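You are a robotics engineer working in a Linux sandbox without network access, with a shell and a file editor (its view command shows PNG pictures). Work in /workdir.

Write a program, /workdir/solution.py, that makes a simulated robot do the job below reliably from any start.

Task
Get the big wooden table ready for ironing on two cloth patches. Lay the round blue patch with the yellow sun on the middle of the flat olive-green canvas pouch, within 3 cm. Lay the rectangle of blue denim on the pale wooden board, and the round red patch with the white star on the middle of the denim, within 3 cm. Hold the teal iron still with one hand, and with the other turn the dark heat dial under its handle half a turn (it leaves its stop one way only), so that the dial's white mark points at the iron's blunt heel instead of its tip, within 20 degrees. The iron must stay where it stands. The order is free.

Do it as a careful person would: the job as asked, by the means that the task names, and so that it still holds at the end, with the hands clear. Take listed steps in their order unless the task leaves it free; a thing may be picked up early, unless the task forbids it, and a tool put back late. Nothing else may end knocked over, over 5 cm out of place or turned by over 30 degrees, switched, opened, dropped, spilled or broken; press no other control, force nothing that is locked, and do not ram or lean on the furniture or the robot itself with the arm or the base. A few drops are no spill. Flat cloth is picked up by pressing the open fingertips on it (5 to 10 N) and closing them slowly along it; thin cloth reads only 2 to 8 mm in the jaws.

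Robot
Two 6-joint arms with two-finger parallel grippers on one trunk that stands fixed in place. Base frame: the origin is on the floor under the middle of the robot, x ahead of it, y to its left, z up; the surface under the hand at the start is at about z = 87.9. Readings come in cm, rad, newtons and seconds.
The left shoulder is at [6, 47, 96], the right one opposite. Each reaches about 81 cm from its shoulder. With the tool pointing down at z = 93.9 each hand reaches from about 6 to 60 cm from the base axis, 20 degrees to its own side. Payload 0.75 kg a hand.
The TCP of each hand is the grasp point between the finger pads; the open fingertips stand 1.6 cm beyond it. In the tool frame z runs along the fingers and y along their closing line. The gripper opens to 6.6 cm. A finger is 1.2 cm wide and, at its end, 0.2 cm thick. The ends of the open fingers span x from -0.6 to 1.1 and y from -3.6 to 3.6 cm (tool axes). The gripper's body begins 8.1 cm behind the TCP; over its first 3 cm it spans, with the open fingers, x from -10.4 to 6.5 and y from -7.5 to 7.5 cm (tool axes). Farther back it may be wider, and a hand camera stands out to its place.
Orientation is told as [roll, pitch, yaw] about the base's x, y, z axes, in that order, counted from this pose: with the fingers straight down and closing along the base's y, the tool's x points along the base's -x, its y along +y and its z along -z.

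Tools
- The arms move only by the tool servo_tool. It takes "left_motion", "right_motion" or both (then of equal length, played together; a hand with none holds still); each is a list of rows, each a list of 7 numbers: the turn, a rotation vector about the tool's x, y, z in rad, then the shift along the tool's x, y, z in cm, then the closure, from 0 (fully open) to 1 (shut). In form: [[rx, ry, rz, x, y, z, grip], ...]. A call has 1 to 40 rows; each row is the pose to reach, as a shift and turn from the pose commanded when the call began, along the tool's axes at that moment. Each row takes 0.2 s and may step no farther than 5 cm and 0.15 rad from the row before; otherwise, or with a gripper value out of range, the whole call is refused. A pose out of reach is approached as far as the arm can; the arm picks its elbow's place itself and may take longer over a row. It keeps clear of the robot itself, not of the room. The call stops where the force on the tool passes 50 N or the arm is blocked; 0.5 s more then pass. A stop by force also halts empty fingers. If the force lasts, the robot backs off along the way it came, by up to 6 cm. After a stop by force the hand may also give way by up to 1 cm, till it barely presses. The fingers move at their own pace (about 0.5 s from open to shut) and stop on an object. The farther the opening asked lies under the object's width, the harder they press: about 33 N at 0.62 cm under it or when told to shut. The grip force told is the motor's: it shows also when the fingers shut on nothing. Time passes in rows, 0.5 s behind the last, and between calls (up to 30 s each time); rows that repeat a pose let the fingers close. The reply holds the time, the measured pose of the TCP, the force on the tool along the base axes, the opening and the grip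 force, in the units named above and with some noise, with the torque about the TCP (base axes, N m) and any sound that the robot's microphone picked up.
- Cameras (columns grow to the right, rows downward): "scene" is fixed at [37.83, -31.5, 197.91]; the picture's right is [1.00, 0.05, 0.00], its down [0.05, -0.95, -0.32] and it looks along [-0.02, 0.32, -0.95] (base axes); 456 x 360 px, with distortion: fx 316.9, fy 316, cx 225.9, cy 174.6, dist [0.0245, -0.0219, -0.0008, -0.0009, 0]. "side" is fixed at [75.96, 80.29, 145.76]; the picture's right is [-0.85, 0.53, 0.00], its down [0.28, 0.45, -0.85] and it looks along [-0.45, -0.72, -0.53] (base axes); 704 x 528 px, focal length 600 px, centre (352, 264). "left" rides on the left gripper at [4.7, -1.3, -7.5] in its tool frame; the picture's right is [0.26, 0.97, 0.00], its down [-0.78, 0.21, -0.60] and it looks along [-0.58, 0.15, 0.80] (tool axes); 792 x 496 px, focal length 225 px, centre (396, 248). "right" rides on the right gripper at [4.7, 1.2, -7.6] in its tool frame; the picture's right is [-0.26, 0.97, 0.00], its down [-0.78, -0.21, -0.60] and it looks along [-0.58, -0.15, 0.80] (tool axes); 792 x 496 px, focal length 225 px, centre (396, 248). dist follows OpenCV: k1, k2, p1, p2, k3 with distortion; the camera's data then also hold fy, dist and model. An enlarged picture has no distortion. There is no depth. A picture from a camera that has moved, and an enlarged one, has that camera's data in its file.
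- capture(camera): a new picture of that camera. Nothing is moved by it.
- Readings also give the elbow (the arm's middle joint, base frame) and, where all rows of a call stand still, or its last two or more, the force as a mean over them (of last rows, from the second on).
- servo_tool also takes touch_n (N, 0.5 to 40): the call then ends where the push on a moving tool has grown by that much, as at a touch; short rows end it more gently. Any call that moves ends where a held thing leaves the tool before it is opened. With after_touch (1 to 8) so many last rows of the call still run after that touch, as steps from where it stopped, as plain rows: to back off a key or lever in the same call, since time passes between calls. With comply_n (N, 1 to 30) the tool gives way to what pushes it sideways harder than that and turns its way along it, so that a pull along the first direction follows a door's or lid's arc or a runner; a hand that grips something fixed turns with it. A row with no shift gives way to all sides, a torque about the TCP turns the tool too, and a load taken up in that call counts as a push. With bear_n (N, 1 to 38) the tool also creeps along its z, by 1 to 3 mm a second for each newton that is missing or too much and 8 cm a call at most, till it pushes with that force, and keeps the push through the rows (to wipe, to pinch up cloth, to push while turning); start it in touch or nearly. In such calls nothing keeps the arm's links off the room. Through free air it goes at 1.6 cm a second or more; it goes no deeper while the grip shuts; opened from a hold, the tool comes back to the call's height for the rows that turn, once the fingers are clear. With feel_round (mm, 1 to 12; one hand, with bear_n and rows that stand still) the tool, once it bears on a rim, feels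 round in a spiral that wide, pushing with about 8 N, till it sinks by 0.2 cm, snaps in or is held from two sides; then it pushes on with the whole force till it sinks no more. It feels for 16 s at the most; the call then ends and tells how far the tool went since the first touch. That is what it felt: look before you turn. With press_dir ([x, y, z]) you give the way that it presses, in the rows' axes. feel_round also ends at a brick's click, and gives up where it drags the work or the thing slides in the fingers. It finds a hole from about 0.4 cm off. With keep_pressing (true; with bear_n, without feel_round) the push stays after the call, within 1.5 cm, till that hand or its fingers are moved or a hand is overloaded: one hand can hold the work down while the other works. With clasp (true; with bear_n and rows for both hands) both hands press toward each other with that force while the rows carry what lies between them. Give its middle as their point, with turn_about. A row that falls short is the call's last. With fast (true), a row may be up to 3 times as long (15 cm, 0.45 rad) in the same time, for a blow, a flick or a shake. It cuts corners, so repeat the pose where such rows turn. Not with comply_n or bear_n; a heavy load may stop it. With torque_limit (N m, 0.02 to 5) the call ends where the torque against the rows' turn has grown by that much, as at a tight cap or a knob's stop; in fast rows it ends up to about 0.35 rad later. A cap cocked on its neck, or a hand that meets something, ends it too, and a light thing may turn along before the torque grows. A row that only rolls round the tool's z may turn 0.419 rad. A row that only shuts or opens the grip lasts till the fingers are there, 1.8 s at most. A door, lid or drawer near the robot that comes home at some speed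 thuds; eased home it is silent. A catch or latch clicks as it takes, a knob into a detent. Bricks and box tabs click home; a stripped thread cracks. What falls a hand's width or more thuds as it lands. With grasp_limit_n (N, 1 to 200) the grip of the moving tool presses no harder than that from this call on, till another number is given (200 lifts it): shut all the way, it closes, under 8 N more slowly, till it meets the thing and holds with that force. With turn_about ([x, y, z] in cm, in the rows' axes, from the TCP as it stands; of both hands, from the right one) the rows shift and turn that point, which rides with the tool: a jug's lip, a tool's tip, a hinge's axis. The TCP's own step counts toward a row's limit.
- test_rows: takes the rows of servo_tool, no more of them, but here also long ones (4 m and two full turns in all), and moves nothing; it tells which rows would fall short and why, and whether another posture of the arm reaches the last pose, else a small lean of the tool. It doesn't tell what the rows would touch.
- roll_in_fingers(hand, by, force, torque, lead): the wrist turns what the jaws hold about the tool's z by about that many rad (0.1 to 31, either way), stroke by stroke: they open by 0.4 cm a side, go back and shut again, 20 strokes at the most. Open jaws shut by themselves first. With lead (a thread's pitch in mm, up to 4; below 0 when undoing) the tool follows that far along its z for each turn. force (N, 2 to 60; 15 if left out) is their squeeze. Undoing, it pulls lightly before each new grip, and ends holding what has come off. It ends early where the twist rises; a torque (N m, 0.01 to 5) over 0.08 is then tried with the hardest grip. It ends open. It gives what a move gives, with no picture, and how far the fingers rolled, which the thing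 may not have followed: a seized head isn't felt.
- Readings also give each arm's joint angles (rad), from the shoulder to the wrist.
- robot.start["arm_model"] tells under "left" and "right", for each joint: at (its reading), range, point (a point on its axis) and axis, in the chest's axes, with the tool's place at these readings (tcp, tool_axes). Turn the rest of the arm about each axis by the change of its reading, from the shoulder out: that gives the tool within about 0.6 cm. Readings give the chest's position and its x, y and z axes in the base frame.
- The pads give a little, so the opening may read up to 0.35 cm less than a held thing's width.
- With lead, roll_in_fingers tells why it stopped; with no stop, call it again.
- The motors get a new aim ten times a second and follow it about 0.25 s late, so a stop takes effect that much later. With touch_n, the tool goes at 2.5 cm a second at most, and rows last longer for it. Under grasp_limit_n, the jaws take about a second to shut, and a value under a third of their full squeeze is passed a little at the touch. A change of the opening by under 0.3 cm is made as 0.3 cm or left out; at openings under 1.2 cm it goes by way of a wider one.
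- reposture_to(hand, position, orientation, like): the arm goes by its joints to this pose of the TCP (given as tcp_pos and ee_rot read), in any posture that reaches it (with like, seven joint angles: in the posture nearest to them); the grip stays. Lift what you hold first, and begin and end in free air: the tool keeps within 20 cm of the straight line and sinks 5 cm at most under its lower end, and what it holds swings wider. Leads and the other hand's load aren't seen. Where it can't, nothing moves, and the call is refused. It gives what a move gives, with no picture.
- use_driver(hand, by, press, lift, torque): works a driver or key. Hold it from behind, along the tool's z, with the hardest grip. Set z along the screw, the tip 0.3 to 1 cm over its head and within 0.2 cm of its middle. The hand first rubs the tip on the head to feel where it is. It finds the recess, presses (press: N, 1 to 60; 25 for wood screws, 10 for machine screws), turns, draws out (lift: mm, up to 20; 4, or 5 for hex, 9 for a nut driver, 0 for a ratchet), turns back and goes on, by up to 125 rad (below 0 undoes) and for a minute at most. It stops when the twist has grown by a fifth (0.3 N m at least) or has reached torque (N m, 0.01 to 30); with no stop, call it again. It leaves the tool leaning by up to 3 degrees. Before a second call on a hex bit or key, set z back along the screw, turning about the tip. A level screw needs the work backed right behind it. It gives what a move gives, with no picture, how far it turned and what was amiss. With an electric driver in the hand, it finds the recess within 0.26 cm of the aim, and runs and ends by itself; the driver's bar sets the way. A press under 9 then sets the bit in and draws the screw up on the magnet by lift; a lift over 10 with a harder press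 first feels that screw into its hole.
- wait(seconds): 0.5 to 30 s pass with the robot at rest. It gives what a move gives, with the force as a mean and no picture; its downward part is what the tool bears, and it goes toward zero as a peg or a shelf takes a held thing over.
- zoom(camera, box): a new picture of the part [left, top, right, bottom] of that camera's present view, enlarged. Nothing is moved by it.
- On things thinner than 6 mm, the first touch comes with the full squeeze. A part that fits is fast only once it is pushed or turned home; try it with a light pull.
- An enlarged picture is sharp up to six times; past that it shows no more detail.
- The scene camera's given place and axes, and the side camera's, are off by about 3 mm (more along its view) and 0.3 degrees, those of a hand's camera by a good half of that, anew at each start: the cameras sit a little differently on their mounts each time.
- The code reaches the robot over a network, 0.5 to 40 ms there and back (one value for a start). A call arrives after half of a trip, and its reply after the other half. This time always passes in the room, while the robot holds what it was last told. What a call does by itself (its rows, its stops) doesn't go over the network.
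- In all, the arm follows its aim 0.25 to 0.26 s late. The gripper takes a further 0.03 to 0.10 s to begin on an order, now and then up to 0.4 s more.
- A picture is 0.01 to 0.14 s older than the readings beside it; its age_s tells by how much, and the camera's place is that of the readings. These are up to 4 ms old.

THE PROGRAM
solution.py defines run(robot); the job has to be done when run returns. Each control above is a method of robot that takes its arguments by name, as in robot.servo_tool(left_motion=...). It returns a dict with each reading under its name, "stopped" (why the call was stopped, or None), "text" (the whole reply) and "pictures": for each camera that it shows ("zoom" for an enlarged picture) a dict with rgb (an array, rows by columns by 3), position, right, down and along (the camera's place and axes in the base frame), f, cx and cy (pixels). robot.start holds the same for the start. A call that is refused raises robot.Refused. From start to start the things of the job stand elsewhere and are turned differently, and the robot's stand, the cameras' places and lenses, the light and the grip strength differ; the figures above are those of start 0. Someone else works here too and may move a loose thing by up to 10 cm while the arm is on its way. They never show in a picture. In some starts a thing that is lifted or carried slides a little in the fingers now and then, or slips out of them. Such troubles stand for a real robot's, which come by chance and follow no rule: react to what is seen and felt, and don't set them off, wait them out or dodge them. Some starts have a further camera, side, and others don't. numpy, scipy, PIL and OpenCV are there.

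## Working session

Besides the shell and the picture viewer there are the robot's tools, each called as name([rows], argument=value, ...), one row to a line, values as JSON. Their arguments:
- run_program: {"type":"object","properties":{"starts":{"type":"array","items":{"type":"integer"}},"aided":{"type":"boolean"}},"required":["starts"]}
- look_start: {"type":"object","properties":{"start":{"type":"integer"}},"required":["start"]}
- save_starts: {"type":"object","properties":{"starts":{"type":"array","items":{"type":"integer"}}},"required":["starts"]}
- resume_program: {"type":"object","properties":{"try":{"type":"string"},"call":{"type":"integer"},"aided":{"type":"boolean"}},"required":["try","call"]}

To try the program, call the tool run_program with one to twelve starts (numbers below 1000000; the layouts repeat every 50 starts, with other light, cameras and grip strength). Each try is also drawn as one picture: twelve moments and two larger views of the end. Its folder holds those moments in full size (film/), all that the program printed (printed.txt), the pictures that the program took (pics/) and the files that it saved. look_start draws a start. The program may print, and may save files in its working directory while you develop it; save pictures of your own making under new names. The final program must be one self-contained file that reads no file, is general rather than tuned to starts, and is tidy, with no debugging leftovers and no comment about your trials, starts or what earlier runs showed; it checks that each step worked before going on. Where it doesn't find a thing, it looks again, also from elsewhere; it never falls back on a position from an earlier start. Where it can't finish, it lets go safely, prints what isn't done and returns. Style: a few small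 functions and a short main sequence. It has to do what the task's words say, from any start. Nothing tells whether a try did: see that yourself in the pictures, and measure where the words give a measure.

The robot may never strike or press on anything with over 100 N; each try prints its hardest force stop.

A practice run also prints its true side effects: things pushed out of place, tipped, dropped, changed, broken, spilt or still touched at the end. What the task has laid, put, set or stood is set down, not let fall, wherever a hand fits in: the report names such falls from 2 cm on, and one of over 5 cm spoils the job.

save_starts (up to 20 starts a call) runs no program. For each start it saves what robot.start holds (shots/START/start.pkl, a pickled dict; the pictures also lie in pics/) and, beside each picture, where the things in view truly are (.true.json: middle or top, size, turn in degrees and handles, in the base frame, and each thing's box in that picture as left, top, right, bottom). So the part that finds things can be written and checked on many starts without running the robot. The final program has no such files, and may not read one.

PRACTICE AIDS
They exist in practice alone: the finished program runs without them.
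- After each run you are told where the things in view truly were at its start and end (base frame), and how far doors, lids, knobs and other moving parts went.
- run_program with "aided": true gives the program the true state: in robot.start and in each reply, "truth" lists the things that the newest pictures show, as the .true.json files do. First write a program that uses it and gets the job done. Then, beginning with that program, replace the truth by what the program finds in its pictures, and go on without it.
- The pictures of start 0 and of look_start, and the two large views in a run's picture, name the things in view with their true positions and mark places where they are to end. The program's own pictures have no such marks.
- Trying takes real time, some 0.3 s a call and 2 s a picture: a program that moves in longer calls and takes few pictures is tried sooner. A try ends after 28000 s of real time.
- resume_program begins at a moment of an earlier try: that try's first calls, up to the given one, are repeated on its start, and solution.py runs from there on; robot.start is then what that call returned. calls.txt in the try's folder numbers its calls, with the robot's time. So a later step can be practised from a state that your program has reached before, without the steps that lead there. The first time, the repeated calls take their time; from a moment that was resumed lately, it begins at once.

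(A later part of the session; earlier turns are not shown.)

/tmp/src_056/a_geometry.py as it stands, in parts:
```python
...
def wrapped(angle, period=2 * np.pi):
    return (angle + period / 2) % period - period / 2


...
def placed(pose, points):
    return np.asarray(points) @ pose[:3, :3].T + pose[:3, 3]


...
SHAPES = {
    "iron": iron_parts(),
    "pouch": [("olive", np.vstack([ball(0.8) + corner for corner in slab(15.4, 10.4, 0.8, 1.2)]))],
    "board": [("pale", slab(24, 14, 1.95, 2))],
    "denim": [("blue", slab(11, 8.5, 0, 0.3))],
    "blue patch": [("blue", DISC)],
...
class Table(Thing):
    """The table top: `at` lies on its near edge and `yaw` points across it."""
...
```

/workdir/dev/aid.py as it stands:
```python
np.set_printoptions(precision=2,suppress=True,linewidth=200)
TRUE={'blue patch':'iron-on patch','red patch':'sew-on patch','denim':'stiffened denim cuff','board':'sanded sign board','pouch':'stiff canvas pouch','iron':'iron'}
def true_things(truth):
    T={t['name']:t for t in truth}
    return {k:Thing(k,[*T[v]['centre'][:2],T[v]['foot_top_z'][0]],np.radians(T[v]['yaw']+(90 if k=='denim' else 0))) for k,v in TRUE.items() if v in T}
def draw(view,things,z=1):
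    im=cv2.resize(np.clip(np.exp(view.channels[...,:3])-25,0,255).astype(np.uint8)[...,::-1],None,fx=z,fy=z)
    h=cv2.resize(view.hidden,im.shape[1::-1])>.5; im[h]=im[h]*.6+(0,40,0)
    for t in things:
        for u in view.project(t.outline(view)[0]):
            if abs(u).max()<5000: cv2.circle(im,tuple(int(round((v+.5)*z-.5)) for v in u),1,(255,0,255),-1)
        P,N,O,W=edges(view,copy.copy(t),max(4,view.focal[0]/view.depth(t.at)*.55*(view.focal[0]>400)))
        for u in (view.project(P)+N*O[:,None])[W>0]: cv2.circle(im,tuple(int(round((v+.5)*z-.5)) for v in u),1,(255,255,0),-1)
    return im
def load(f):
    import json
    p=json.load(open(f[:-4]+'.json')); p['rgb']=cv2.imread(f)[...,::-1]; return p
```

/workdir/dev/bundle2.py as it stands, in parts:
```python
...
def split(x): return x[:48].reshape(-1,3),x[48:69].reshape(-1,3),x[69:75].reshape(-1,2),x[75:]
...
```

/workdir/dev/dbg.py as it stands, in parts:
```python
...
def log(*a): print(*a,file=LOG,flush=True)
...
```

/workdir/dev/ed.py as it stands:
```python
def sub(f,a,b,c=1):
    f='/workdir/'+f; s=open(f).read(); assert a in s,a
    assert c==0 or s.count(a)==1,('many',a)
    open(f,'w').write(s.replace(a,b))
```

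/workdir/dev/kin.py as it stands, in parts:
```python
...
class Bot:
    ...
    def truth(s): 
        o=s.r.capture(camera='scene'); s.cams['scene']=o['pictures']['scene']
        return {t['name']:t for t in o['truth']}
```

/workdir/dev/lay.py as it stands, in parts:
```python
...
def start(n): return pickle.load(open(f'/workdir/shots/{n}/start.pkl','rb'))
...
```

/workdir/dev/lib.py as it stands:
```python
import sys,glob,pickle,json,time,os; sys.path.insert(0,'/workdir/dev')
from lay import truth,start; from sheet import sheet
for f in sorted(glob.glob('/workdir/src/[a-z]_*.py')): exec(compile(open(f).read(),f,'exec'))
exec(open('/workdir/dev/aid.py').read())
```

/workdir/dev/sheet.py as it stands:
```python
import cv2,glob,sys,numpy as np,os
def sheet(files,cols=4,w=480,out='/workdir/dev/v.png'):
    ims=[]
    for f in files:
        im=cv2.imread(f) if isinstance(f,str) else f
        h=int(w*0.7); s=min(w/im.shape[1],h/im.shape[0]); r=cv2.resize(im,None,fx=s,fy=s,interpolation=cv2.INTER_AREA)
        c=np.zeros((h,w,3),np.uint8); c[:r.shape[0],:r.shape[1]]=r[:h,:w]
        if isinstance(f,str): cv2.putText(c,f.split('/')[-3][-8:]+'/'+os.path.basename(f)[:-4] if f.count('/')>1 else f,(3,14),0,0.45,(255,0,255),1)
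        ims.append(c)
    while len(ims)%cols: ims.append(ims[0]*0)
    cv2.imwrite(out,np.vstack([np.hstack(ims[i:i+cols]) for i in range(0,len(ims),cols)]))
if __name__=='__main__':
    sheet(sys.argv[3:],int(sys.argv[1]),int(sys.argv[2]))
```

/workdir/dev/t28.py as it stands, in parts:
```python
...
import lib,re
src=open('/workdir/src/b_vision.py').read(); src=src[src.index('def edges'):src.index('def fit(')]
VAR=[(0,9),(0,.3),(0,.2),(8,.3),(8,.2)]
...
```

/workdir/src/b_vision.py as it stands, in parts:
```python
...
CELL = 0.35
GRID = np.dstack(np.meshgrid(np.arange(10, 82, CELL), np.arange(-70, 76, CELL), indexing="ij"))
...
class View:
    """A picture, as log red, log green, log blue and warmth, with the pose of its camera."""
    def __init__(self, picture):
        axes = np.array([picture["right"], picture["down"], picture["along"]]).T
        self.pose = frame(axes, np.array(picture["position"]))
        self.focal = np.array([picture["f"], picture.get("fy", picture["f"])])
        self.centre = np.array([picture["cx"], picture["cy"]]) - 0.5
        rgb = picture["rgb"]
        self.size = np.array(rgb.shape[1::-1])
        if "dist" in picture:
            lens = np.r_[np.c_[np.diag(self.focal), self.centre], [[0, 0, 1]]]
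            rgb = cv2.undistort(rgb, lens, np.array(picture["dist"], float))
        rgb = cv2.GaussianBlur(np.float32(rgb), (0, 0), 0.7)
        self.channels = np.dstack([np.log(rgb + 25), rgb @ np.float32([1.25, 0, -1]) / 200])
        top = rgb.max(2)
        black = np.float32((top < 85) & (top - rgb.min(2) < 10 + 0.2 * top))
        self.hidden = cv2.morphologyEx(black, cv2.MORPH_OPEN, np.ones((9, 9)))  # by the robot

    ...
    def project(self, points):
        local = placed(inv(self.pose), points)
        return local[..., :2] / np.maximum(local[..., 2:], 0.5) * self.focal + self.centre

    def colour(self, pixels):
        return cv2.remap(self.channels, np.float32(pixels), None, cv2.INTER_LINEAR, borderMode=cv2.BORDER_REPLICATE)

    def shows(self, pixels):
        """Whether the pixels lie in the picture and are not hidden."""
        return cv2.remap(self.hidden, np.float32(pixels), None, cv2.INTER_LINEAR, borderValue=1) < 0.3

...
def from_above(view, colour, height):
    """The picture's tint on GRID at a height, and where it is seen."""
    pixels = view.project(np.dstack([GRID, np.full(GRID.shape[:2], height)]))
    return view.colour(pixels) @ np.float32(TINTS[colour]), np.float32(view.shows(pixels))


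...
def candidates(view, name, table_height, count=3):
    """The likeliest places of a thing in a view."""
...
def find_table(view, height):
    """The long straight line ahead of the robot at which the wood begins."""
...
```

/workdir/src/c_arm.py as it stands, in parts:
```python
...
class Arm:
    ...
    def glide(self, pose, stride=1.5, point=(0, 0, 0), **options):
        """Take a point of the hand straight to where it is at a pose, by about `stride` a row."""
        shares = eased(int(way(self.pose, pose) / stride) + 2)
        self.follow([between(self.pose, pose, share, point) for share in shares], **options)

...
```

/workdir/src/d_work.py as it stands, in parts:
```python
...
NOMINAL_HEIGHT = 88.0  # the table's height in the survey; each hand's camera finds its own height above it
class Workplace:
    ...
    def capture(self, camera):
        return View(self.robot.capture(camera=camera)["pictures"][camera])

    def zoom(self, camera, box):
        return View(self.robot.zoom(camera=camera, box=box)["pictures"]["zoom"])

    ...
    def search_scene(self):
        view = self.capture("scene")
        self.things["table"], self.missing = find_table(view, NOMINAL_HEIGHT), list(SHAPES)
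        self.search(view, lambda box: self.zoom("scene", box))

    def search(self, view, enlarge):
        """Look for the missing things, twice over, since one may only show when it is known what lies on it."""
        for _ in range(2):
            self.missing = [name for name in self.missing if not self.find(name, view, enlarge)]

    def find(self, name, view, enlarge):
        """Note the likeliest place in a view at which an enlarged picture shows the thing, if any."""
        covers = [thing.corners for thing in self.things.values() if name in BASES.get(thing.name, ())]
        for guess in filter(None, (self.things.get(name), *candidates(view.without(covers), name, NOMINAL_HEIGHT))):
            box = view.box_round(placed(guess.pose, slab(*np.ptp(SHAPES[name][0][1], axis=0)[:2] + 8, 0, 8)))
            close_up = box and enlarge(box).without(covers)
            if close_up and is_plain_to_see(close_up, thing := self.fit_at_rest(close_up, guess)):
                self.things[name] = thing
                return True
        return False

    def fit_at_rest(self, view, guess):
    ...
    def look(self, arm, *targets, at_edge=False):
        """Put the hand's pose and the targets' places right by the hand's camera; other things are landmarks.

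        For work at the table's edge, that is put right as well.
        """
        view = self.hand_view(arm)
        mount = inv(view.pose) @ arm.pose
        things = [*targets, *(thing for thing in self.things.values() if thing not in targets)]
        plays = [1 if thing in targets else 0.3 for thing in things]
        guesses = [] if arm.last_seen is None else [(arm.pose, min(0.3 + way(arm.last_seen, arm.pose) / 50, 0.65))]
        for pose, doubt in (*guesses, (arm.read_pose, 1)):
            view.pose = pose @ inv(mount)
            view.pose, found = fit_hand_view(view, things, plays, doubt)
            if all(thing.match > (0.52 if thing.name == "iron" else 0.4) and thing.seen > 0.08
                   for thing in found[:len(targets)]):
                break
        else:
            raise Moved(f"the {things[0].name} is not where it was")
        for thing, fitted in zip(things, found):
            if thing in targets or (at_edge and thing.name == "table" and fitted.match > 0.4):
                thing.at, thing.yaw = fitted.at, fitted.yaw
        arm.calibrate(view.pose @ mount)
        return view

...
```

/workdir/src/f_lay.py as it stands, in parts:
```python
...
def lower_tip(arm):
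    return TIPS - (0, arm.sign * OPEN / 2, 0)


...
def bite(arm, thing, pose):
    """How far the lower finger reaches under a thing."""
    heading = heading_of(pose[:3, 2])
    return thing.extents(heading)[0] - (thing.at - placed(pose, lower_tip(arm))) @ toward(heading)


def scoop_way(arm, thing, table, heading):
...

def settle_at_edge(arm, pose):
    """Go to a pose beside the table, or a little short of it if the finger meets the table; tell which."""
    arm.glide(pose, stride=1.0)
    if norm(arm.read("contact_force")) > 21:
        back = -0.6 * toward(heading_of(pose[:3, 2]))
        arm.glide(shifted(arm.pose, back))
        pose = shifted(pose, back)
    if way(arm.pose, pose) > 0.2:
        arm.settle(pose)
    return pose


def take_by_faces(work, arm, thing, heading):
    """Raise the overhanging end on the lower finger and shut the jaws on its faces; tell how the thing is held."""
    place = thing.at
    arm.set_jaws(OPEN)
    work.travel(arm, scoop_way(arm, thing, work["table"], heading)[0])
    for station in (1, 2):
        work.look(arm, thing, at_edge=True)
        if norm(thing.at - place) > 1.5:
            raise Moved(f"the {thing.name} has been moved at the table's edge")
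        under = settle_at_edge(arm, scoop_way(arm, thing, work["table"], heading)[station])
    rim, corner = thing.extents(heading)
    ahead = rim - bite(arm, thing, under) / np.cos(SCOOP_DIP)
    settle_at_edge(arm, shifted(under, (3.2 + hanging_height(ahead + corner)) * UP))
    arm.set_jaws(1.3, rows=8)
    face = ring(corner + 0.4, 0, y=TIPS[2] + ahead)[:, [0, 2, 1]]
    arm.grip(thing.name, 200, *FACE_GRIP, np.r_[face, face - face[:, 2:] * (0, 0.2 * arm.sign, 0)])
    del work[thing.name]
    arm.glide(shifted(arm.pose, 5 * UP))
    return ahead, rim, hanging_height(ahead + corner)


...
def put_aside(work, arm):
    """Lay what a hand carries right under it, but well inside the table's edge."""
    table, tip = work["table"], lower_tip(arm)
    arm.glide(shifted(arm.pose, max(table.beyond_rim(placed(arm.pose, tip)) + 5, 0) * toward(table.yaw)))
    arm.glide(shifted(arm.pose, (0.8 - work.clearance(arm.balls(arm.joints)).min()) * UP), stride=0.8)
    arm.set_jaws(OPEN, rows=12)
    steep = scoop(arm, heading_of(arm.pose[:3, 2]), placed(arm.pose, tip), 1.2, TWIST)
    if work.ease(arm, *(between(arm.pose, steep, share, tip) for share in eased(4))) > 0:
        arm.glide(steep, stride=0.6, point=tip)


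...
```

View /workdir/dev/v.png

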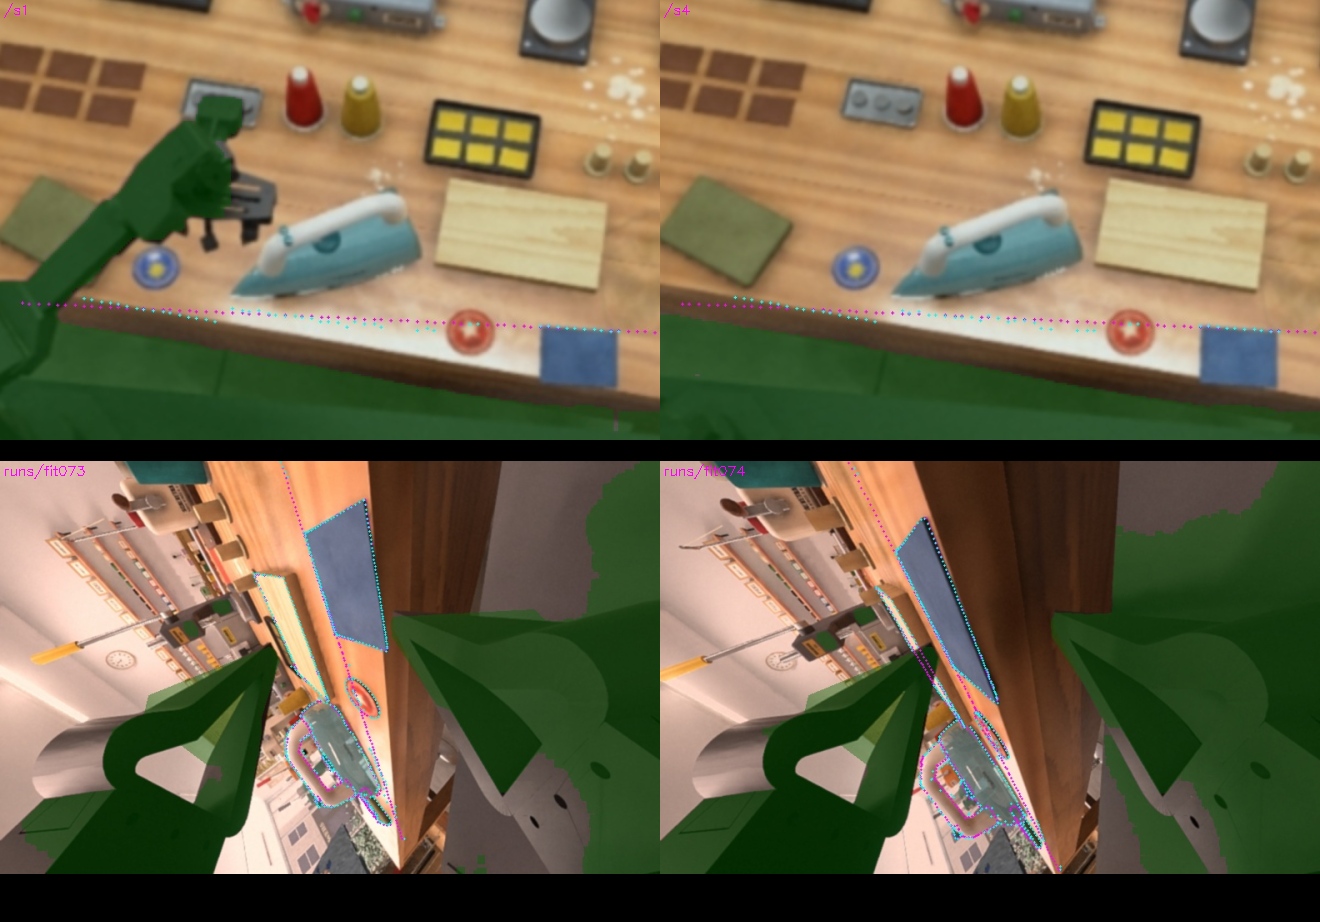

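```bash
cd /workdir; ls shots | sort -n | tr '\n' ' '; cat dev/lay.py; ls shots/0 shots/0/pics; df -h . | tail -1
```

```text
0 1 2 3 4 5 6 7 8 9 10 11 12 13 14 15 16 17 18 19 20 21 22 23 24 25 26 27 28 29 import pickle,json,glob,os,numpy as np,cv2
def truth(n):
    T={}
    for f in sorted(glob.glob(f'/workdir/shots/{n}/pics/*.true.json')):
        for t in json.load(open(f))['things']:
            T.setdefault((t['name'],tuple(t['centre'])),t)
    return list(T.values())
def start(n): return pickle.load(open(f'/workdir/shots/{n}/start.pkl','rb'))
if __name__=='__main__':
  ims=[]
  for n in range(20):
    s=start(n);T=truth(n)
    print(n,list(s['pictures']),s['pictures']['scene']['position'],s['pictures']['scene']['rgb'].shape,s['pictures']['scene']['f'],s['pictures']['left']['rgb'].shape,s['pictures']['left']['f'],s['left_tcp_pos'],s['right_tcp_pos'],s['chest position'])
    for t in T:
        if t['name'] in('yarn core','thread cone'): continue
        print('    ',t['name'],t['centre'],t.get('size'),t.get('yaw'),t.get('foot_top_z'),t.get('now'),t.get('axis'),t.get('shut_open'))
    ims.append(cv2.resize(s['pictures']['scene']['rgb'],(456,360)))
  for k in range(2):
    g=np.vstack([np.hstack(ims[k*12+r*4:k*12+r*4+4]) for r in range(3 if k==0 else 2)])
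    cv2.imwrite(f'dev/g{k}.png',g[...,::-1])
shots/0:
pics
start.pkl

shots/0/pics:
000_left.json
000_left.png
000_left.true.json
000_right.json
000_right.png
000_right.true.json
000_scene.json
000_scene.png
000_scene.true.json
000_side.json
000_side.png
000_side.true.json
/dev/vda        252G   11G   71G  14% /
```

save_starts(starts=[200,201,202,203,204,205,206,207,208,209,210,211,212,213,214,215,216,217,218,219])

```text
shots/200: start.pkl, pics/000_scene.true.json, pics/000_right.true.json, pics/000_left.true.json, pics/000_side.true.json
shots/201: start.pkl, pics/000_scene.true.json, pics/000_right.true.json, pics/000_left.true.json, pics/000_side.true.json
shots/202: start.pkl, pics/000_scene.true.json, pics/000_right.true.json, pics/000_left.true.json, pics/000_side.true.json
shots/203: start.pkl, pics/000_scene.true.json, pics/000_right.true.json, pics/000_left.true.json, pics/000_side.true.json
shots/204: start.pkl, pics/000_scene.true.json, pics/000_right.true.json, pics/000_left.true.json, pics/000_side.true.json
shots/205: start.pkl, pics/000_scene.true.json, pics/000_right.true.json, pics/000_left.true.json, pics/000_side.true.json
shots/206: start.pkl, pics/000_scene.true.json, pics/000_right.true.json, pics/000_left.true.json, pics/000_side.true.json
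shots/207: start.pkl, pics/000_scene.true.json, pics/000_right.true.json, pics/000_left.true.json, pics/000_side.true.json
shots/208: start.pkl, pics/000_scene.true.json, pics/000_right.true.json, pics/000_left.true.json, pics/000_side.true.json
shots/209: start.pkl, pics/000_scene.true.json, pics/000_right.true.json, pics/000_left.true.json, pics/000_side.true.json
shots/210: start.pkl, pics/000_scene.true.json, pics/000_right.true.json, pics/000_left.true.json, pics/000_side.true.json
shots/211: start.pkl, pics/000_scene.true.json, pics/000_right.true.json, pics/000_left.true.json, pics/000_side.true.json
shots/212: start.pkl, pics/000_scene.true.json, pics/000_right.true.json, pics/000_left.true.json, pics/000_side.true.json
shots/213: start.pkl, pics/000_scene.true.json, pics/000_right.true.json, pics/000_left.true.json, pics/000_side.true.json
shots/214: start.pkl, pics/000_scene.true.json, pics/000_right.true.json, pics/000_left.true.json, pics/000_side.true.json
shots/215: start.pkl, pics/000_scene.true.json, pics/000_right.true.json, pics/000_left.true.json, pics/000_side.true.json
shots/216: start.pkl, pics/000_scene.true.json, pics/000_right.true.json, pics/000_left.true.json, pics/000_side.true.json
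shots/217: start.pkl, pics/000_scene.true.json, pics/000_right.true.json, pics/000_left.true.json, pics/000_side.true.json
shots/218: start.pkl, pics/000_scene.true.json, pics/000_right.true.json, pics/000_left.true.json, pics/000_side.true.json
shots/219: start.pkl, pics/000_scene.true.json, pics/000_right.true.json, pics/000_left.true.json, pics/000_side.true.json
```

save_starts(starts=[220,221,222,223,224,225,226,227,228,229,250,251,252,253,254,255,256,257,258,259])

```text
shots/220: start.pkl, pics/000_scene.true.json, pics/000_right.true.json, pics/000_left.true.json, pics/000_side.true.json
shots/221: start.pkl, pics/000_scene.true.json, pics/000_right.true.json, pics/000_left.true.json, pics/000_side.true.json
shots/222: start.pkl, pics/000_scene.true.json, pics/000_right.true.json, pics/000_left.true.json, pics/000_side.true.json
shots/223: start.pkl, pics/000_scene.true.json, pics/000_right.true.json, pics/000_left.true.json, pics/000_side.true.json
shots/224: start.pkl, pics/000_scene.true.json, pics/000_right.true.json, pics/000_left.true.json, pics/000_side.true.json
shots/225: start.pkl, pics/000_scene.true.json, pics/000_right.true.json, pics/000_left.true.json, pics/000_side.true.json
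shots/226: start.pkl, pics/000_scene.true.json, pics/000_right.true.json, pics/000_left.true.json, pics/000_side.true.json
shots/227: start.pkl, pics/000_scene.true.json, pics/000_right.true.json, pics/000_left.true.json, pics/000_side.true.json
shots/228: start.pkl, pics/000_scene.true.json, pics/000_right.true.json, pics/000_left.true.json, pics/000_side.true.json
shots/229: start.pkl, pics/000_scene.true.json, pics/000_right.true.json, pics/000_left.true.json, pics/000_side.true.json
shots/250: start.pkl, pics/000_scene.true.json, pics/000_right.true.json, pics/000_left.true.json, pics/000_side.true.json
shots/251: start.pkl, pics/000_scene.true.json, pics/000_right.true.json, pics/000_left.true.json, pics/000_side.true.json
shots/252: start.pkl, pics/000_scene.true.json, pics/000_right.true.json, pics/000_left.true.json, pics/000_side.true.json
shots/253: start.pkl, pics/000_scene.true.json, pics/000_right.true.json, pics/000_left.true.json, pics/000_side.true.json
shots/254: start.pkl, pics/000_scene.true.json, pics/000_right.true.json, pics/000_left.true.json, pics/000_side.true.json
shots/255: start.pkl, pics/000_scene.true.json, pics/000_right.true.json, pics/000_left.true.json, pics/000_side.true.json
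shots/256: start.pkl, pics/000_scene.true.json, pics/000_right.true.json, pics/000_left.true.json, pics/000_side.true.json
shots/257: start.pkl, pics/000_scene.true.json, pics/000_right.true.json, pics/000_left.true.json, pics/000_side.true.json
shots/258: start.pkl, pics/000_scene.true.json, pics/000_right.true.json, pics/000_left.true.json, pics/000_side.true.json
shots/259: start.pkl, pics/000_scene.true.json, pics/000_right.true.json, pics/000_left.true.json, pics/000_side.true.json
```

save_starts(starts=[260,261,262,263,264,265,266,267,268,269,270,271,272,273,274,275,276,277,278,279])

```text
shots/260: start.pkl, pics/000_scene.true.json, pics/000_right.true.json, pics/000_left.true.json, pics/000_side.true.json
shots/261: start.pkl, pics/000_scene.true.json, pics/000_right.true.json, pics/000_left.true.json, pics/000_side.true.json
shots/262: start.pkl, pics/000_scene.true.json, pics/000_right.true.json, pics/000_left.true.json, pics/000_side.true.json
shots/263: start.pkl, pics/000_scene.true.json, pics/000_right.true.json, pics/000_left.true.json, pics/000_side.true.json
shots/264: start.pkl, pics/000_scene.true.json, pics/000_right.true.json, pics/000_left.true.json, pics/000_side.true.json
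shots/265: start.pkl, pics/000_scene.true.json, pics/000_right.true.json, pics/000_left.true.json, pics/000_side.true.json
shots/266: start.pkl, pics/000_scene.true.json, pics/000_right.true.json, pics/000_left.true.json, pics/000_side.true.json
shots/267: start.pkl, pics/000_scene.true.json, pics/000_right.true.json, pics/000_left.true.json, pics/000_side.true.json
shots/268: start.pkl, pics/000_scene.true.json, pics/000_right.true.json, pics/000_left.true.json, pics/000_side.true.json
shots/269: start.pkl, pics/000_scene.true.json, pics/000_right.true.json, pics/000_left.true.json, pics/000_side.true.json
shots/270: start.pkl, pics/000_scene.true.json, pics/000_right.true.json, pics/000_left.true.json, pics/000_side.true.json
shots/271: start.pkl, pics/000_scene.true.json, pics/000_right.true.json, pics/000_left.true.json, pics/000_side.true.json
shots/272: start.pkl, pics/000_scene.true.json, pics/000_right.true.json, pics/000_left.true.json, pics/000_side.true.json
shots/273: start.pkl, pics/000_scene.true.json, pics/000_right.true.json, pics/000_left.true.json, pics/000_side.true.json
shots/274: start.pkl, pics/000_scene.true.json, pics/000_right.true.json, pics/000_left.true.json, pics/000_side.true.json
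shots/275: start.pkl, pics/000_scene.true.json, pics/000_right.true.json, pics/000_left.true.json, pics/000_side.true.json
shots/276: start.pkl, pics/000_scene.true.json, pics/000_right.true.json, pics/000_left.true.json, pics/000_side.true.json
shots/277: start.pkl, pics/000_scene.true.json, pics/000_right.true.json, pics/000_left.true.json, pics/000_side.true.json
shots/278: start.pkl, pics/000_scene.true.json, pics/000_right.true.json, pics/000_left.true.json, pics/000_side.true.json
shots/279: start.pkl, pics/000_scene.true.json, pics/000_right.true.json, pics/000_left.true.json, pics/000_side.true.json
```

```bash
cd /workdir/dev; cat > te.py <<'EOF'
# table edge finder on all scene pictures
from lib import *
import re,collections
from multiprocessing import Pool
def scenes():
    S={(int(f.split('/')[3]),0):f for f in glob.glob('/workdir/shots/*/pics/000_scene.png')}
    for d in sorted(glob.glob('/workdir/runs/*_start*')):
        m=re.search(r'_start(\d+)$',d); fs=sorted(glob.glob(d+'/pics/*_scene.png'),key=lambda f:int(os.path.basename(f).split('_')[0]))
        if m and fs and int(os.path.basename(d)[:3])>=40:
            S.setdefault((int(m[1]),0),fs[0])
            if len(fs)>2: S[int(m[1]),1]=fs[2]
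    return sorted(S.items())
def one(a):
    v=View(load(a[1])); t=find_table(v,88); return t.at[0]+np.tan(t.yaw)*t.at[1],np.degrees(t.yaw),t.match,t.seen
if __name__=='__main__':
    S=scenes(); E=np.array(Pool(2).map(one,S)); L=np.array([s[0][0]%50 for s in S]); print(len(S),len({s[0][0] for s in S}))
    M={l:np.median(E[L==l,:2],axis=0) for l in set(L)}; pickle.dump(M,open('edges.pkl','wb')); D=E[:,:2]-[M[l] for l in L]
    print('x',np.percentile(E[:,0],[0,50,100]),'yaw',np.percentile(E[:,1],[0,50,100]),'match',np.percentile(E[:,2],[0,2,5,10,50]))
    for s,e,d in zip(S,E,D):
        if abs(d[0])>1.7 or abs(d[1])>1.2 or e[2]<.7: print(s[0],e.round(2),d.round(1))
EOF
OMP_NUM_THREADS=1 python3 te.py; cd ..; cat runs/059_*/log.txt runs/060_*/log.txt runs/061_*/log.txt | grep -A2 -E "take_by_faces" | grep "  look" | grep -o "|tab [0-9.]*" | sort | uniq -c | tr '\n' ' '
```

```text
200 130
x [24.34 30.37 39.23] yaw [-6.39  0.04  7.1 ] match [0.31 0.75 0.79 0.81 0.92]
(114, 0) [31.07  2.57  0.34  0.94] [5.7 7.5]
(114, 1) [31.09  2.53  0.31  1.  ] [5.7 7.5]
(214, 0) [26.04 -5.3   0.68  0.98] [ 0.6 -0.4]
      2 |tab 0.2       4 |tab 0.3      13 |tab 0.4      39 |tab 0.5      39 |tab 0.6      23 |tab 0.7      33 |tab 0.8      26 |tab 0.9 
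```

```bash
cd /workdir/dev; cat > t31.py <<'EOF'
from te import *
M=pickle.load(open('edges.pkl','rb')); R=[]
for (n,k),f in scenes():
    if k: continue
    v=View(load(f)); x,yaw=M[n%50]; t=Table('table',(x,0,88),np.radians(yaw))
    if n!=114: t=find_table(v,88)
    g=np.dstack(np.meshgrid(np.arange(7,-7,-.35),np.arange(55,-55,-.35),0,indexing='ij')); im=np.exp(v.colour(v.project(placed(t.pose,g)))[...,:3])-25
    R.append((n,im,np.percentile(im[23:,:,0],95),np.percentile(im[12:17,:,2],85),np.median(im[12:17,:,0])))
print('outside red 95%',np.percentile([r[2] for r in R],[50,90,97,100]),'inside red',np.percentile([r[4] for r in R],[0,5,50,100]))
cols=[]
for key in(lambda r:-r[2],lambda r:-r[3],lambda r:r[4],lambda r:r[0]):
    c=[]
    for r in sorted(R,key=key)[:14]:
        im=np.clip(r[1],0,255).astype(np.uint8)[...,::-1].copy(); cv2.putText(im,str(r[0]),(0,12),0,.4,(255,0,255)); c+=[im,np.zeros_like(im[:3])]
    cols.append(np.vstack(c))
cv2.imwrite('v.png',np.hstack(cols))
EOF
python3 t31.py
```

```text
outside red 95% [137.85 166.65 184.07 209.76] inside red [ 98.35 178.61 207.1  253.98]
```

View /workdir/dev/v.png

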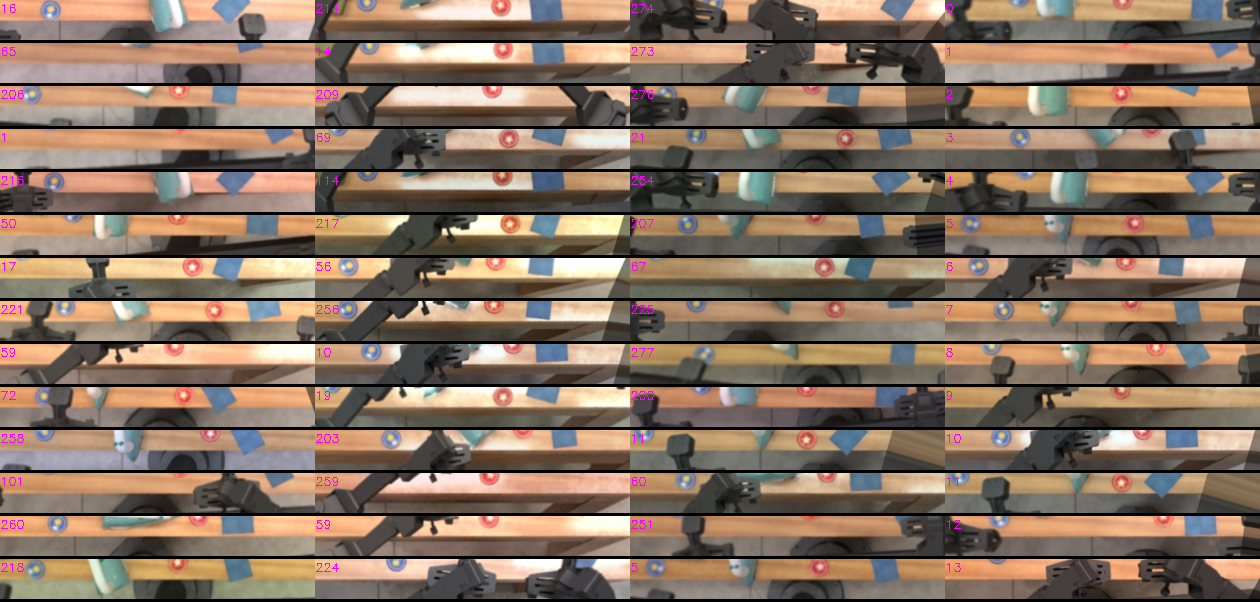

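```bash
cd /workdir/dev; cat > t32.py <<'EOF'
from te import *
M=pickle.load(open('edges.pkl','rb'))
F={'old':lambda r,g,b:1.25*r-b,'cap170':lambda r,g,b:1.25*r-np.minimum(b,170),'cap150':lambda r,g,b:1.25*r-np.minimum(b,150),'cap130':lambda r,g,b:1.25*r-np.minimum(b,130),'bonus':lambda r,g,b:1.25*r-b+1.5*np.maximum(r-190,0)}
def one(a):
    v=View(load(a[1])); rgb=np.exp(v.channels[...,:3])-25; out=[]; x,yaw=M[a[0][0]%50]
    for f in F.values():
        v.channels[...,3]=f(*rgb.transpose(2,0,1))/200; t=find_table(v,88)
        shade,_=from_above(v,'wood',88); rise=np.clip(cv2.filter2D(shade,-1,np.array([[-1,-1,-1,0,1,1,1]]).T/3),-.3,.6); c=np.flatnonzero(abs(GRID[0,:,1])<55); Y=GRID[0,c,1]; good=bad=0
        for yw in np.arange(-.3,.3,.005):
            rows=np.round(np.arange(len(rise)//2)[:,None]-np.tan(yw)*Y/CELL).astype(int); s=rise[np.clip(rows,0,len(rise)-1),c].mean(1)
            far=abs(10+rows*CELL-(x-np.tan(np.radians(yaw))*Y)).mean(1)>2.5; good=max(good,s[~far].max(initial=0)); bad=max(bad,s[far].max())
        out.append((t.at[0]+np.tan(t.yaw)*t.at[1],np.degrees(t.yaw)-yaw,t.match,good/bad))
    return out
if __name__=='__main__':
    S=scenes(); E=np.array(Pool(2).map(one,S)); ok=np.array([s[0][0]!=114 for s in S])
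    for k,n in enumerate(F): print(n,'dx',np.percentile((E[:,k,0]-E[:,0,0])[ok],[0,5,50,95,100]),'yaw',abs(E[:,k,1]).max().round(1),'match',np.percentile(E[:,k,2],[0,2,10]),'ratio',np.percentile(E[:,k,3],[0,2,10,50]),[S[i][0] for i in E[:,k,3].argsort()[:3]])
EOF
OMP_NUM_THREADS=1 python3 t32.py
```

```text
old dx [0. 0. 0. 0. 0.] yaw 7.5 match [0.31 0.75 0.81] ratio [0.91 1.19 1.82 2.83] [(114, 0), (114, 1), (214, 0)]
cap170 dx [-0.   -0.    0.    0.06  0.13] yaw 0.5 match [0.73 0.79 0.82] ratio [1.14 1.41 1.87 2.82] [(274, 0), (213, 0), (60, 0)]
cap150 dx [-0.   -0.    0.    0.14  0.28] yaw 0.6 match [0.73 0.79 0.82] ratio [1.18 1.49 1.92 2.78] [(274, 0), (213, 0), (60, 0)]
cap130 dx [-0.   -0.    0.01  0.17  0.3 ] yaw 0.5 match [0.75 0.79 0.82] ratio [1.06 1.26 1.88 2.67] [(65, 1), (65, 0), (63, 0)]
bonus dx [-0.    0.02  0.2   0.28  0.37] yaw 0.6 match [0.72 0.76 0.81] ratio [1.21 1.53 2.03 2.83] [(213, 0), (274, 0), (63, 0)]
```

```bash
cd /workdir; python3 - <<'EOF'
import re,glob,numpy as np,collections
D=collections.defaultdict(list)
for f in sorted(glob.glob('runs/05[5-9]_*/log.txt')+glob.glob('runs/06*/log.txt')):
    last={}
    for l in open(f):
        m=re.match(r'(\d+) \S+ ([lr]) (\S+) .* F \[(.*?)\]',l)
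        if m:
            F=np.array(eval(m[4])); 
            if m[2] in last: D[m[3]].append((np.linalg.norm(F),np.linalg.norm(F-last[m[2]]),f[5:-8]+':'+m[1]))
            last[m[2]]=F
for k,v in sorted(D.items(),key=lambda kv:-max(kv[1])[0])[:22]:
    print(f'{k:48s}',len(v),np.percentile([x[0] for x in v],[50,99,100]).round(),np.percentile([x[1] for x in v],[50,99,100]).round(),max(v)[2])
EOF
grep -h -m2 "touch" runs/00*/printed.txt | cut -c1-250 | head -3
```

```text
glide<settle<approach                            964 [ 8. 27. 34.] [ 8. 49. 64.] 061_start125:21
glide<slide<slide_over_edge                      673 [20. 26. 33.] [ 4. 40. 48.] 057_start9:150
glide<settle<stroke                              906 [ 9. 28. 33.] [12. 47. 62.] 061_start101:53
glide<settle_at_edge<take_by_faces               560 [10. 18. 32.] [13. 25. 37.] 061_start114:178
swing<turn_dial                                  262 [18. 30. 32.] [18. 41. 53.] 059_start1:65
travel<approach<set_fingertips                   390 [ 7. 24. 32.] [ 8. 29. 32.] 060_start79:266
travel<approach<turn_dial                        177 [ 9. 27. 31.] [11. 34. 39.] 061_start126:15
swing<stroke<turn_dial                           227 [17. 29. 31.] [18. 38. 46.] 061_start114:41
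glide<withdraw<turn_dial                         35 [20. 29. 31.] [25. 49. 49.] 061_start126:121
set_jaws<withdraw<turn_dial                      70 [16. 27. 30.] [ 3. 29. 31.] 061_start126:122
set_jaws<withdraw<let_go                         498 [ 9. 24. 30.] [ 1. 17. 21.] 061_start126:125
travel<approach<nudge                            10 [15. 28. 29.] [ 9. 26. 27.] 058_start3:67
set_jaws<stroke<turn_dial                        227 [12. 27. 28.] [ 5. 24. 28.] 059_start62:116
set_jaws<grip<stroke                             227 [ 9. 20. 28.] [ 4. 22. 24.] 059_start1:45
set_jaws<grip<turn_dial                          42 [14. 27. 28.] [ 5. 30. 31.] 060_start69:25
glide<withdraw<let_go                            88 [11. 22. 27.] [16. 27. 33.] 058_start3:78
glide<put_by_faces<carry_over                    424 [13. 23. 25.] [15. 33. 40.] 060_start61:362
glide<turn_dial                                  35 [16. 23. 23.] [18. 46. 48.] 059_start1:117
glide<put_by_faces<put_by_faces                  88 [12. 22. 23.] [14. 38. 39.] 057_start9:304
travel<survey<survey                             256 [17. 21. 21.] [25. 31. 32.] 055_start19:96
set_jaws<take_by_faces<carry_over                310 [ 9. 19. 21.] [ 4. 16. 25.] 060_start61:343
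glide<settle<put_by_faces                        414 [ 7. 19. 21.] [14. 25. 40.] 060_start72:276
touch 6.1 [38.03, 28.89, 91.26] [0.002, 0.011, -0.15] F [-1.7, 0.5, -3.4] M [-0.15, -0.42, -0.04] gap 4.3 0.0 stopped in row 4 (left hand): the force on the tool changed by as much as was asked; the commanded pose now lies on the row's line, as far a
touch 25.9 [27.72, -36.75, 89.87] [0.004, 0.005, 0.127] F [-4.1, -4.3, -1.6] M [0.14, -0.28, 0.03] gap 4.3 0.0 stopped in row 9 (right hand): the force on the tool changed by as much as was asked; the commanded pose now lies on the row's line, as far
```

```bash
cd /workdir; python3 - <<'EOF'
import sys; sys.path.insert(0,'dev')
from ed import sub
sub('src/b_vision.py','''        self.channels = np.dstack([np.log(rgb + 25), rgb @ np.float32([1.25, 0, -1]) / 200])
''','''        warmth = 1.25 * rgb[..., 0] - np.minimum(rgb[..., 2], 160)  # high on wood, and on glare
        self.channels = np.dstack([np.log(rgb + 25), warmth / 200])
''')
sub('src/f_lay.py','''def settle_at_edge(arm, pose):''','''def settle_at_edge(arm, pose, **options):''')
sub('src/f_lay.py','''    arm.glide(pose, stride=1.0)
    if norm(arm.read''','''    arm.glide(pose, stride=1.0, **options)
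    if norm(arm.read''')
sub('src/f_lay.py','''heading)[station])''','''heading)[station], touch_n=35)''')
sub('src/f_lay.py','''    table, tip = work["table"], lower_tip(arm)''','''    table, tip = work.things["table"], lower_tip(arm)''')
sub('src/d_work.py','''        view = self.capture("scene")
        self.things["table"], self.missing = find_table(view, NOMINAL_HEIGHT), list(SHAPES)
        self.search(view, lambda box: self.zoom("scene", box))
''','''        self.missing = ["table", *SHAPES]
        self.search(self.capture("scene"), lambda box: self.zoom("scene", box))
''')
sub('src/d_work.py','''        for _ in range(2):
            self.missing = [name for name in self.missing if not self.find(name, view, enlarge)]

    def find(self, name, view, enlarge):
        """Note the likeliest place in a view at which an enlarged picture shows the thing, if any."""
''','''        for name in 2 * self.missing:
            if name in self.missing and (thing := self.find(name, view, enlarge)):
                self.things[name] = thing
                self.missing.remove(name)

    def find(self, name, view, enlarge):
        """The thing at the likeliest place in a view at which an enlarged picture shows it, or None."""
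        if name == "table":
            table = find_table(view, NOMINAL_HEIGHT)
            return table if table.match > 0.55 and table.seen > 0.3 else None
''')
sub('src/d_work.py','''                self.things[name] = thing
                return True
        return False
''','''                return thing
        return None
''')
import re,glob,numpy as np,collections
D=collections.defaultdict(list); W=collections.defaultdict(list)
for f in sorted(glob.glob('runs/05[3-9]_*/log.txt')+glob.glob('runs/06*/log.txt')):
    for l in open(f):
        m=re.match(r'  fit (\d+) \| (.*) m(\S+) s(\S+) at \[(.*?)\] \S+ true \[(.*?)\]',l)
        if m:
            d=np.linalg.norm(np.array(m[5].split(),float)[:2]-eval(m[6])[:2]); (D if d<2.5 else W)[m[2]].append((float(m[3]),f[5:-8]+':'+m[1]))
for k,v in D.items():
    print(k,len(v),np.percentile([x[0] for x in v],[0,1,5,20,50]).round(2),sorted(v)[:3],'wrong',len(W[k]),max(W[k],default=0))
D=collections.defaultdict(list)
for f in sorted(glob.glob('runs/05[3-9]_*/log.txt')+glob.glob('runs/06*/log.txt')):
    L=open(f).readlines()
    for i,l in enumerate(L):
        m=re.match(r'  look (\d+) \[.*?\] \[.*?\] (.*?) m(\S+) s(\S+)',l)
        if m and 'not where' not in ''.join(L[i:i+3]): D[m[2]].append((float(m[3]),float(m[4]),f[5:-8]+':'+m[1]))
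for k,v in D.items(): print(k,len(v),np.percentile([x[0] for x in v],[0,1,5,20,50]).round(2),'seen',min(x[1] for x in v),sorted(v)[:3])
EOF
cd dev; cat > t33.py <<'EOF'
from te import *
def one(n):
    st=start(n); v=View(st['pictures']['scene']); T=true_things(truth(n)); out=[]
    for k,t in T.items():
        vis=v.shows(v.project(t.rim)[None]).mean()
        C=candidates(v,k,88); r=[i for i,c in enumerate(C) if norm((c.at-t.at)[:2])<3 and ('patch' in k or abs(wrapped(c.yaw-t.yaw,2*np.pi if k=='iron' else np.pi))<.25)]
        out.append((n,k,r[0] if r else 9,round(vis,2)))
    return out
O=sum(Pool(2).map(one,sorted(map(int,os.listdir('/workdir/shots')))),[]); print(len(O),[o for o in O if o[2]>0 and o[3]>.8],sum(o[3]<=.8 for o in O))
EOF
OMP_NUM_THREADS=1 python3 t33.py
```

```text
iron 501 [0.73 0.73 0.76 0.85 0.92] [(0.73, '060_start61:127'), (0.73, '061_start101:1'), (0.73, '061_start101:102')] wrong 1 (0.35, '053_start104:1')
pouch 501 [0.79 0.8  0.85 1.   1.  ] [(0.79, '061_start114:68'), (0.8, '061_start114:108'), (0.8, '061_start114:130')] wrong 0 0
board 501 [0.88 0.9  0.95 0.99 1.  ] [(0.88, '059_start55:43'), (0.88, '059_start55:74'), (0.89, '061_start108:3')] wrong 0 0
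denim 481 [0.91 0.97 0.99 1.   1.  ] [(0.91, '060_start72:91'), (0.92, '061_start106:98'), (0.94, '060_start59:91')] wrong 364 (0.76, '057_start0:96')
blue patch 429 [0.88 0.92 0.95 0.99 1.  ] [(0.88, '055_start11:27'), (0.91, '056_start3:20'), (0.92, '056_start19:22')] wrong 1918 (1.0, '055_start11:89')
red patch 501 [0.83 0.92 0.96 0.98 1.  ] [(0.83, '057_start71:74'), (0.9, '057_start9:97'), (0.91, '059_start1:46')] wrong 0 0
blue patch 878 [0.08 0.73 0.8  0.89 0.96] seen 0.45 [(0.08, 1.0, '054_start25:16'), (0.09, 1.0, '054_start25:17'), (0.15, 1.0, '054_start75:8')]
pouch 63 [0.76 0.78 0.86 0.9  0.99] seen 0.24 [(0.76, 0.45, '056_start22:17'), (0.8, 0.5, '061_start103:71'), (0.85, 0.51, '058_start3:39')]
table 256 [0.63 0.71 0.77 0.88 0.99] seen 0.35 [(0.63, 0.43, '055_start16:140'), (0.67, 0.36, '055_start16:65'), (0.69, 0.48, '055_start3:33')]
denim 559 [0.32 0.85 0.94 0.98 0.99] seen 0.39 [(0.32, 0.56, '061_start109:71'), (0.77, 0.75, '059_start63:72'), (0.8, 0.66, '059_start1:70')]
board 42 [0.62 0.71 0.94 0.97 0.99] seen 0.11 [(0.62, 0.23, '060_start69:97'), (0.85, 0.28, '057_start71:53'), (0.94, 0.23, '061_start126:72')]
red patch 545 [0.49 0.59 0.7  0.8  0.9 ] seen 0.28 [(0.49, 0.51, '058_start0:117'), (0.54, 1.0, '060_start66:86'), (0.55, 0.8, '060_start72:78')]
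iron 755 [0.59 0.65 0.68 0.73 0.78] seen 0.25 [(0.59, 0.92, '059_start63:7'), (0.61, 0.75, '061_start113:9'), (0.62, 0.7, '061_start61:12')]
540 [(0, 'pouch', 1, np.float64(1.0)), (4, 'iron', 1, np.float64(1.0)), (13, 'red patch', 1, np.float64(0.97)), (18, 'pouch', 1, np.float64(1.0)), (204, 'iron', 1, np.float64(0.98)), (205, 'pouch', 1, np.float64(1.0)), (219, 'pouch', 1, np.float64(0.83)), (223, 'iron', 9, np.float64(0.97)), (268, 'iron', 1, np.float64(1.0)), (269, 'pouch', 1, np.float64(1.0)), (273, 'iron', 2, np.float64(0.93)), (274, 'blue patch', 1, np.float64(1.0)), (274, 'pouch', 1, np.float64(0.92))] 25
```

```bash
cd /workdir; grep -c "look.* table m" runs/05[3-9]_*/log.txt runs/06*/log.txt | grep -v ":0" | sed 's/runs.//;s/.log.txt//' | tr '\n' ' '; grep -A1 "look 71" runs/061_start109/log.txt | cut -c1-200; cd dev; cat > t34.py <<'EOF'
from te import *
fs=[]
for n in(4,204,223,268,273):
    st=start(n); v=View(st['pictures']['scene']); t=true_things(truth(n))['iron']; C=candidates(v,'iron',88)
    print(n,t.at,round(np.degrees(t.yaw))%360,*[(c.at[:2].round(1),round(np.degrees(c.yaw))) for c in C])
    u=(v.project(t.at)*3).astype(int); im=draw(v,C,3); cv2.imwrite(f'/tmp/i{n}.jpg',im[max(u[1]-200,0):u[1]+200,max(u[0]-220,0):u[0]+220]); fs.append(f'/tmp/i{n}.jpg')
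EOF
python3 t34.py; cd ..; python3 dev/sheet.py 3 440 /tmp/i4.jpg /tmp/i223.jpg /tmp/i273.jpg runs/061_start101/fit001.jpg runs/061_start109/fit071.jpg runs/061_start109/fit072.jpg
```

```text
055_start0:20 055_start11:18 055_start14:18 055_start16:12 055_start19:18 055_start22:16 055_start25:18 055_start27:20 055_start28:20 055_start3:20 055_start7:18 055_start75:18 057_start0:40   look 71 [ 0.1 -0.  -0. ] [ 0.1 -0.2 -0.1] denim m0.32 s0.56 at [ 27.1 -23.4] 47 d0.1 true [29.0, -25.5, 87.8] yaw 137.0 tilt 0  |tab 0.8 0.8 |boa 1.0 0.1 |red 1.0 0.2
  look 72 [-0.4  0.1  0.3] [1.7 2.2 0.5] denim m0.98 s0.53 at [ 28.7 -24.9] 46 d2.2 true [29.0, -25.5, 87.8] yaw 137.0 tilt 0  |tab 0.8 0.8 |red 1.0 0.2
4 [35.1  9.3 88.1] 172 (array([27.1,  8.7]), 7) (array([34.5,  9.1]), 172) (array([78.6, 42.7]), 82)
204 [35.1  9.3 88.1] 172 (array([27.1,  8.7]), 7) (array([35.5,  8.7]), 172) (array([ 23.3, -40.3]), 30)
223 [41.1  9.4 87.8] 79 (array([78.6, 50. ]), 82) (array([ 34.1, -43.1]), 75) (array([40.1, 42.3]), 7)
268 [40.5 18.6 87.6] 198 (array([33.4, 14.7]), 30) (array([40.4, 18.2]), 195) (array([ 25.7, -28.4]), 7)
273 [41.1  9.4 87.8] 79 (array([79.3, 55.3]), 278) (array([79.3, 49. ]), 82) (array([40.8,  8.7]), 82)
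```

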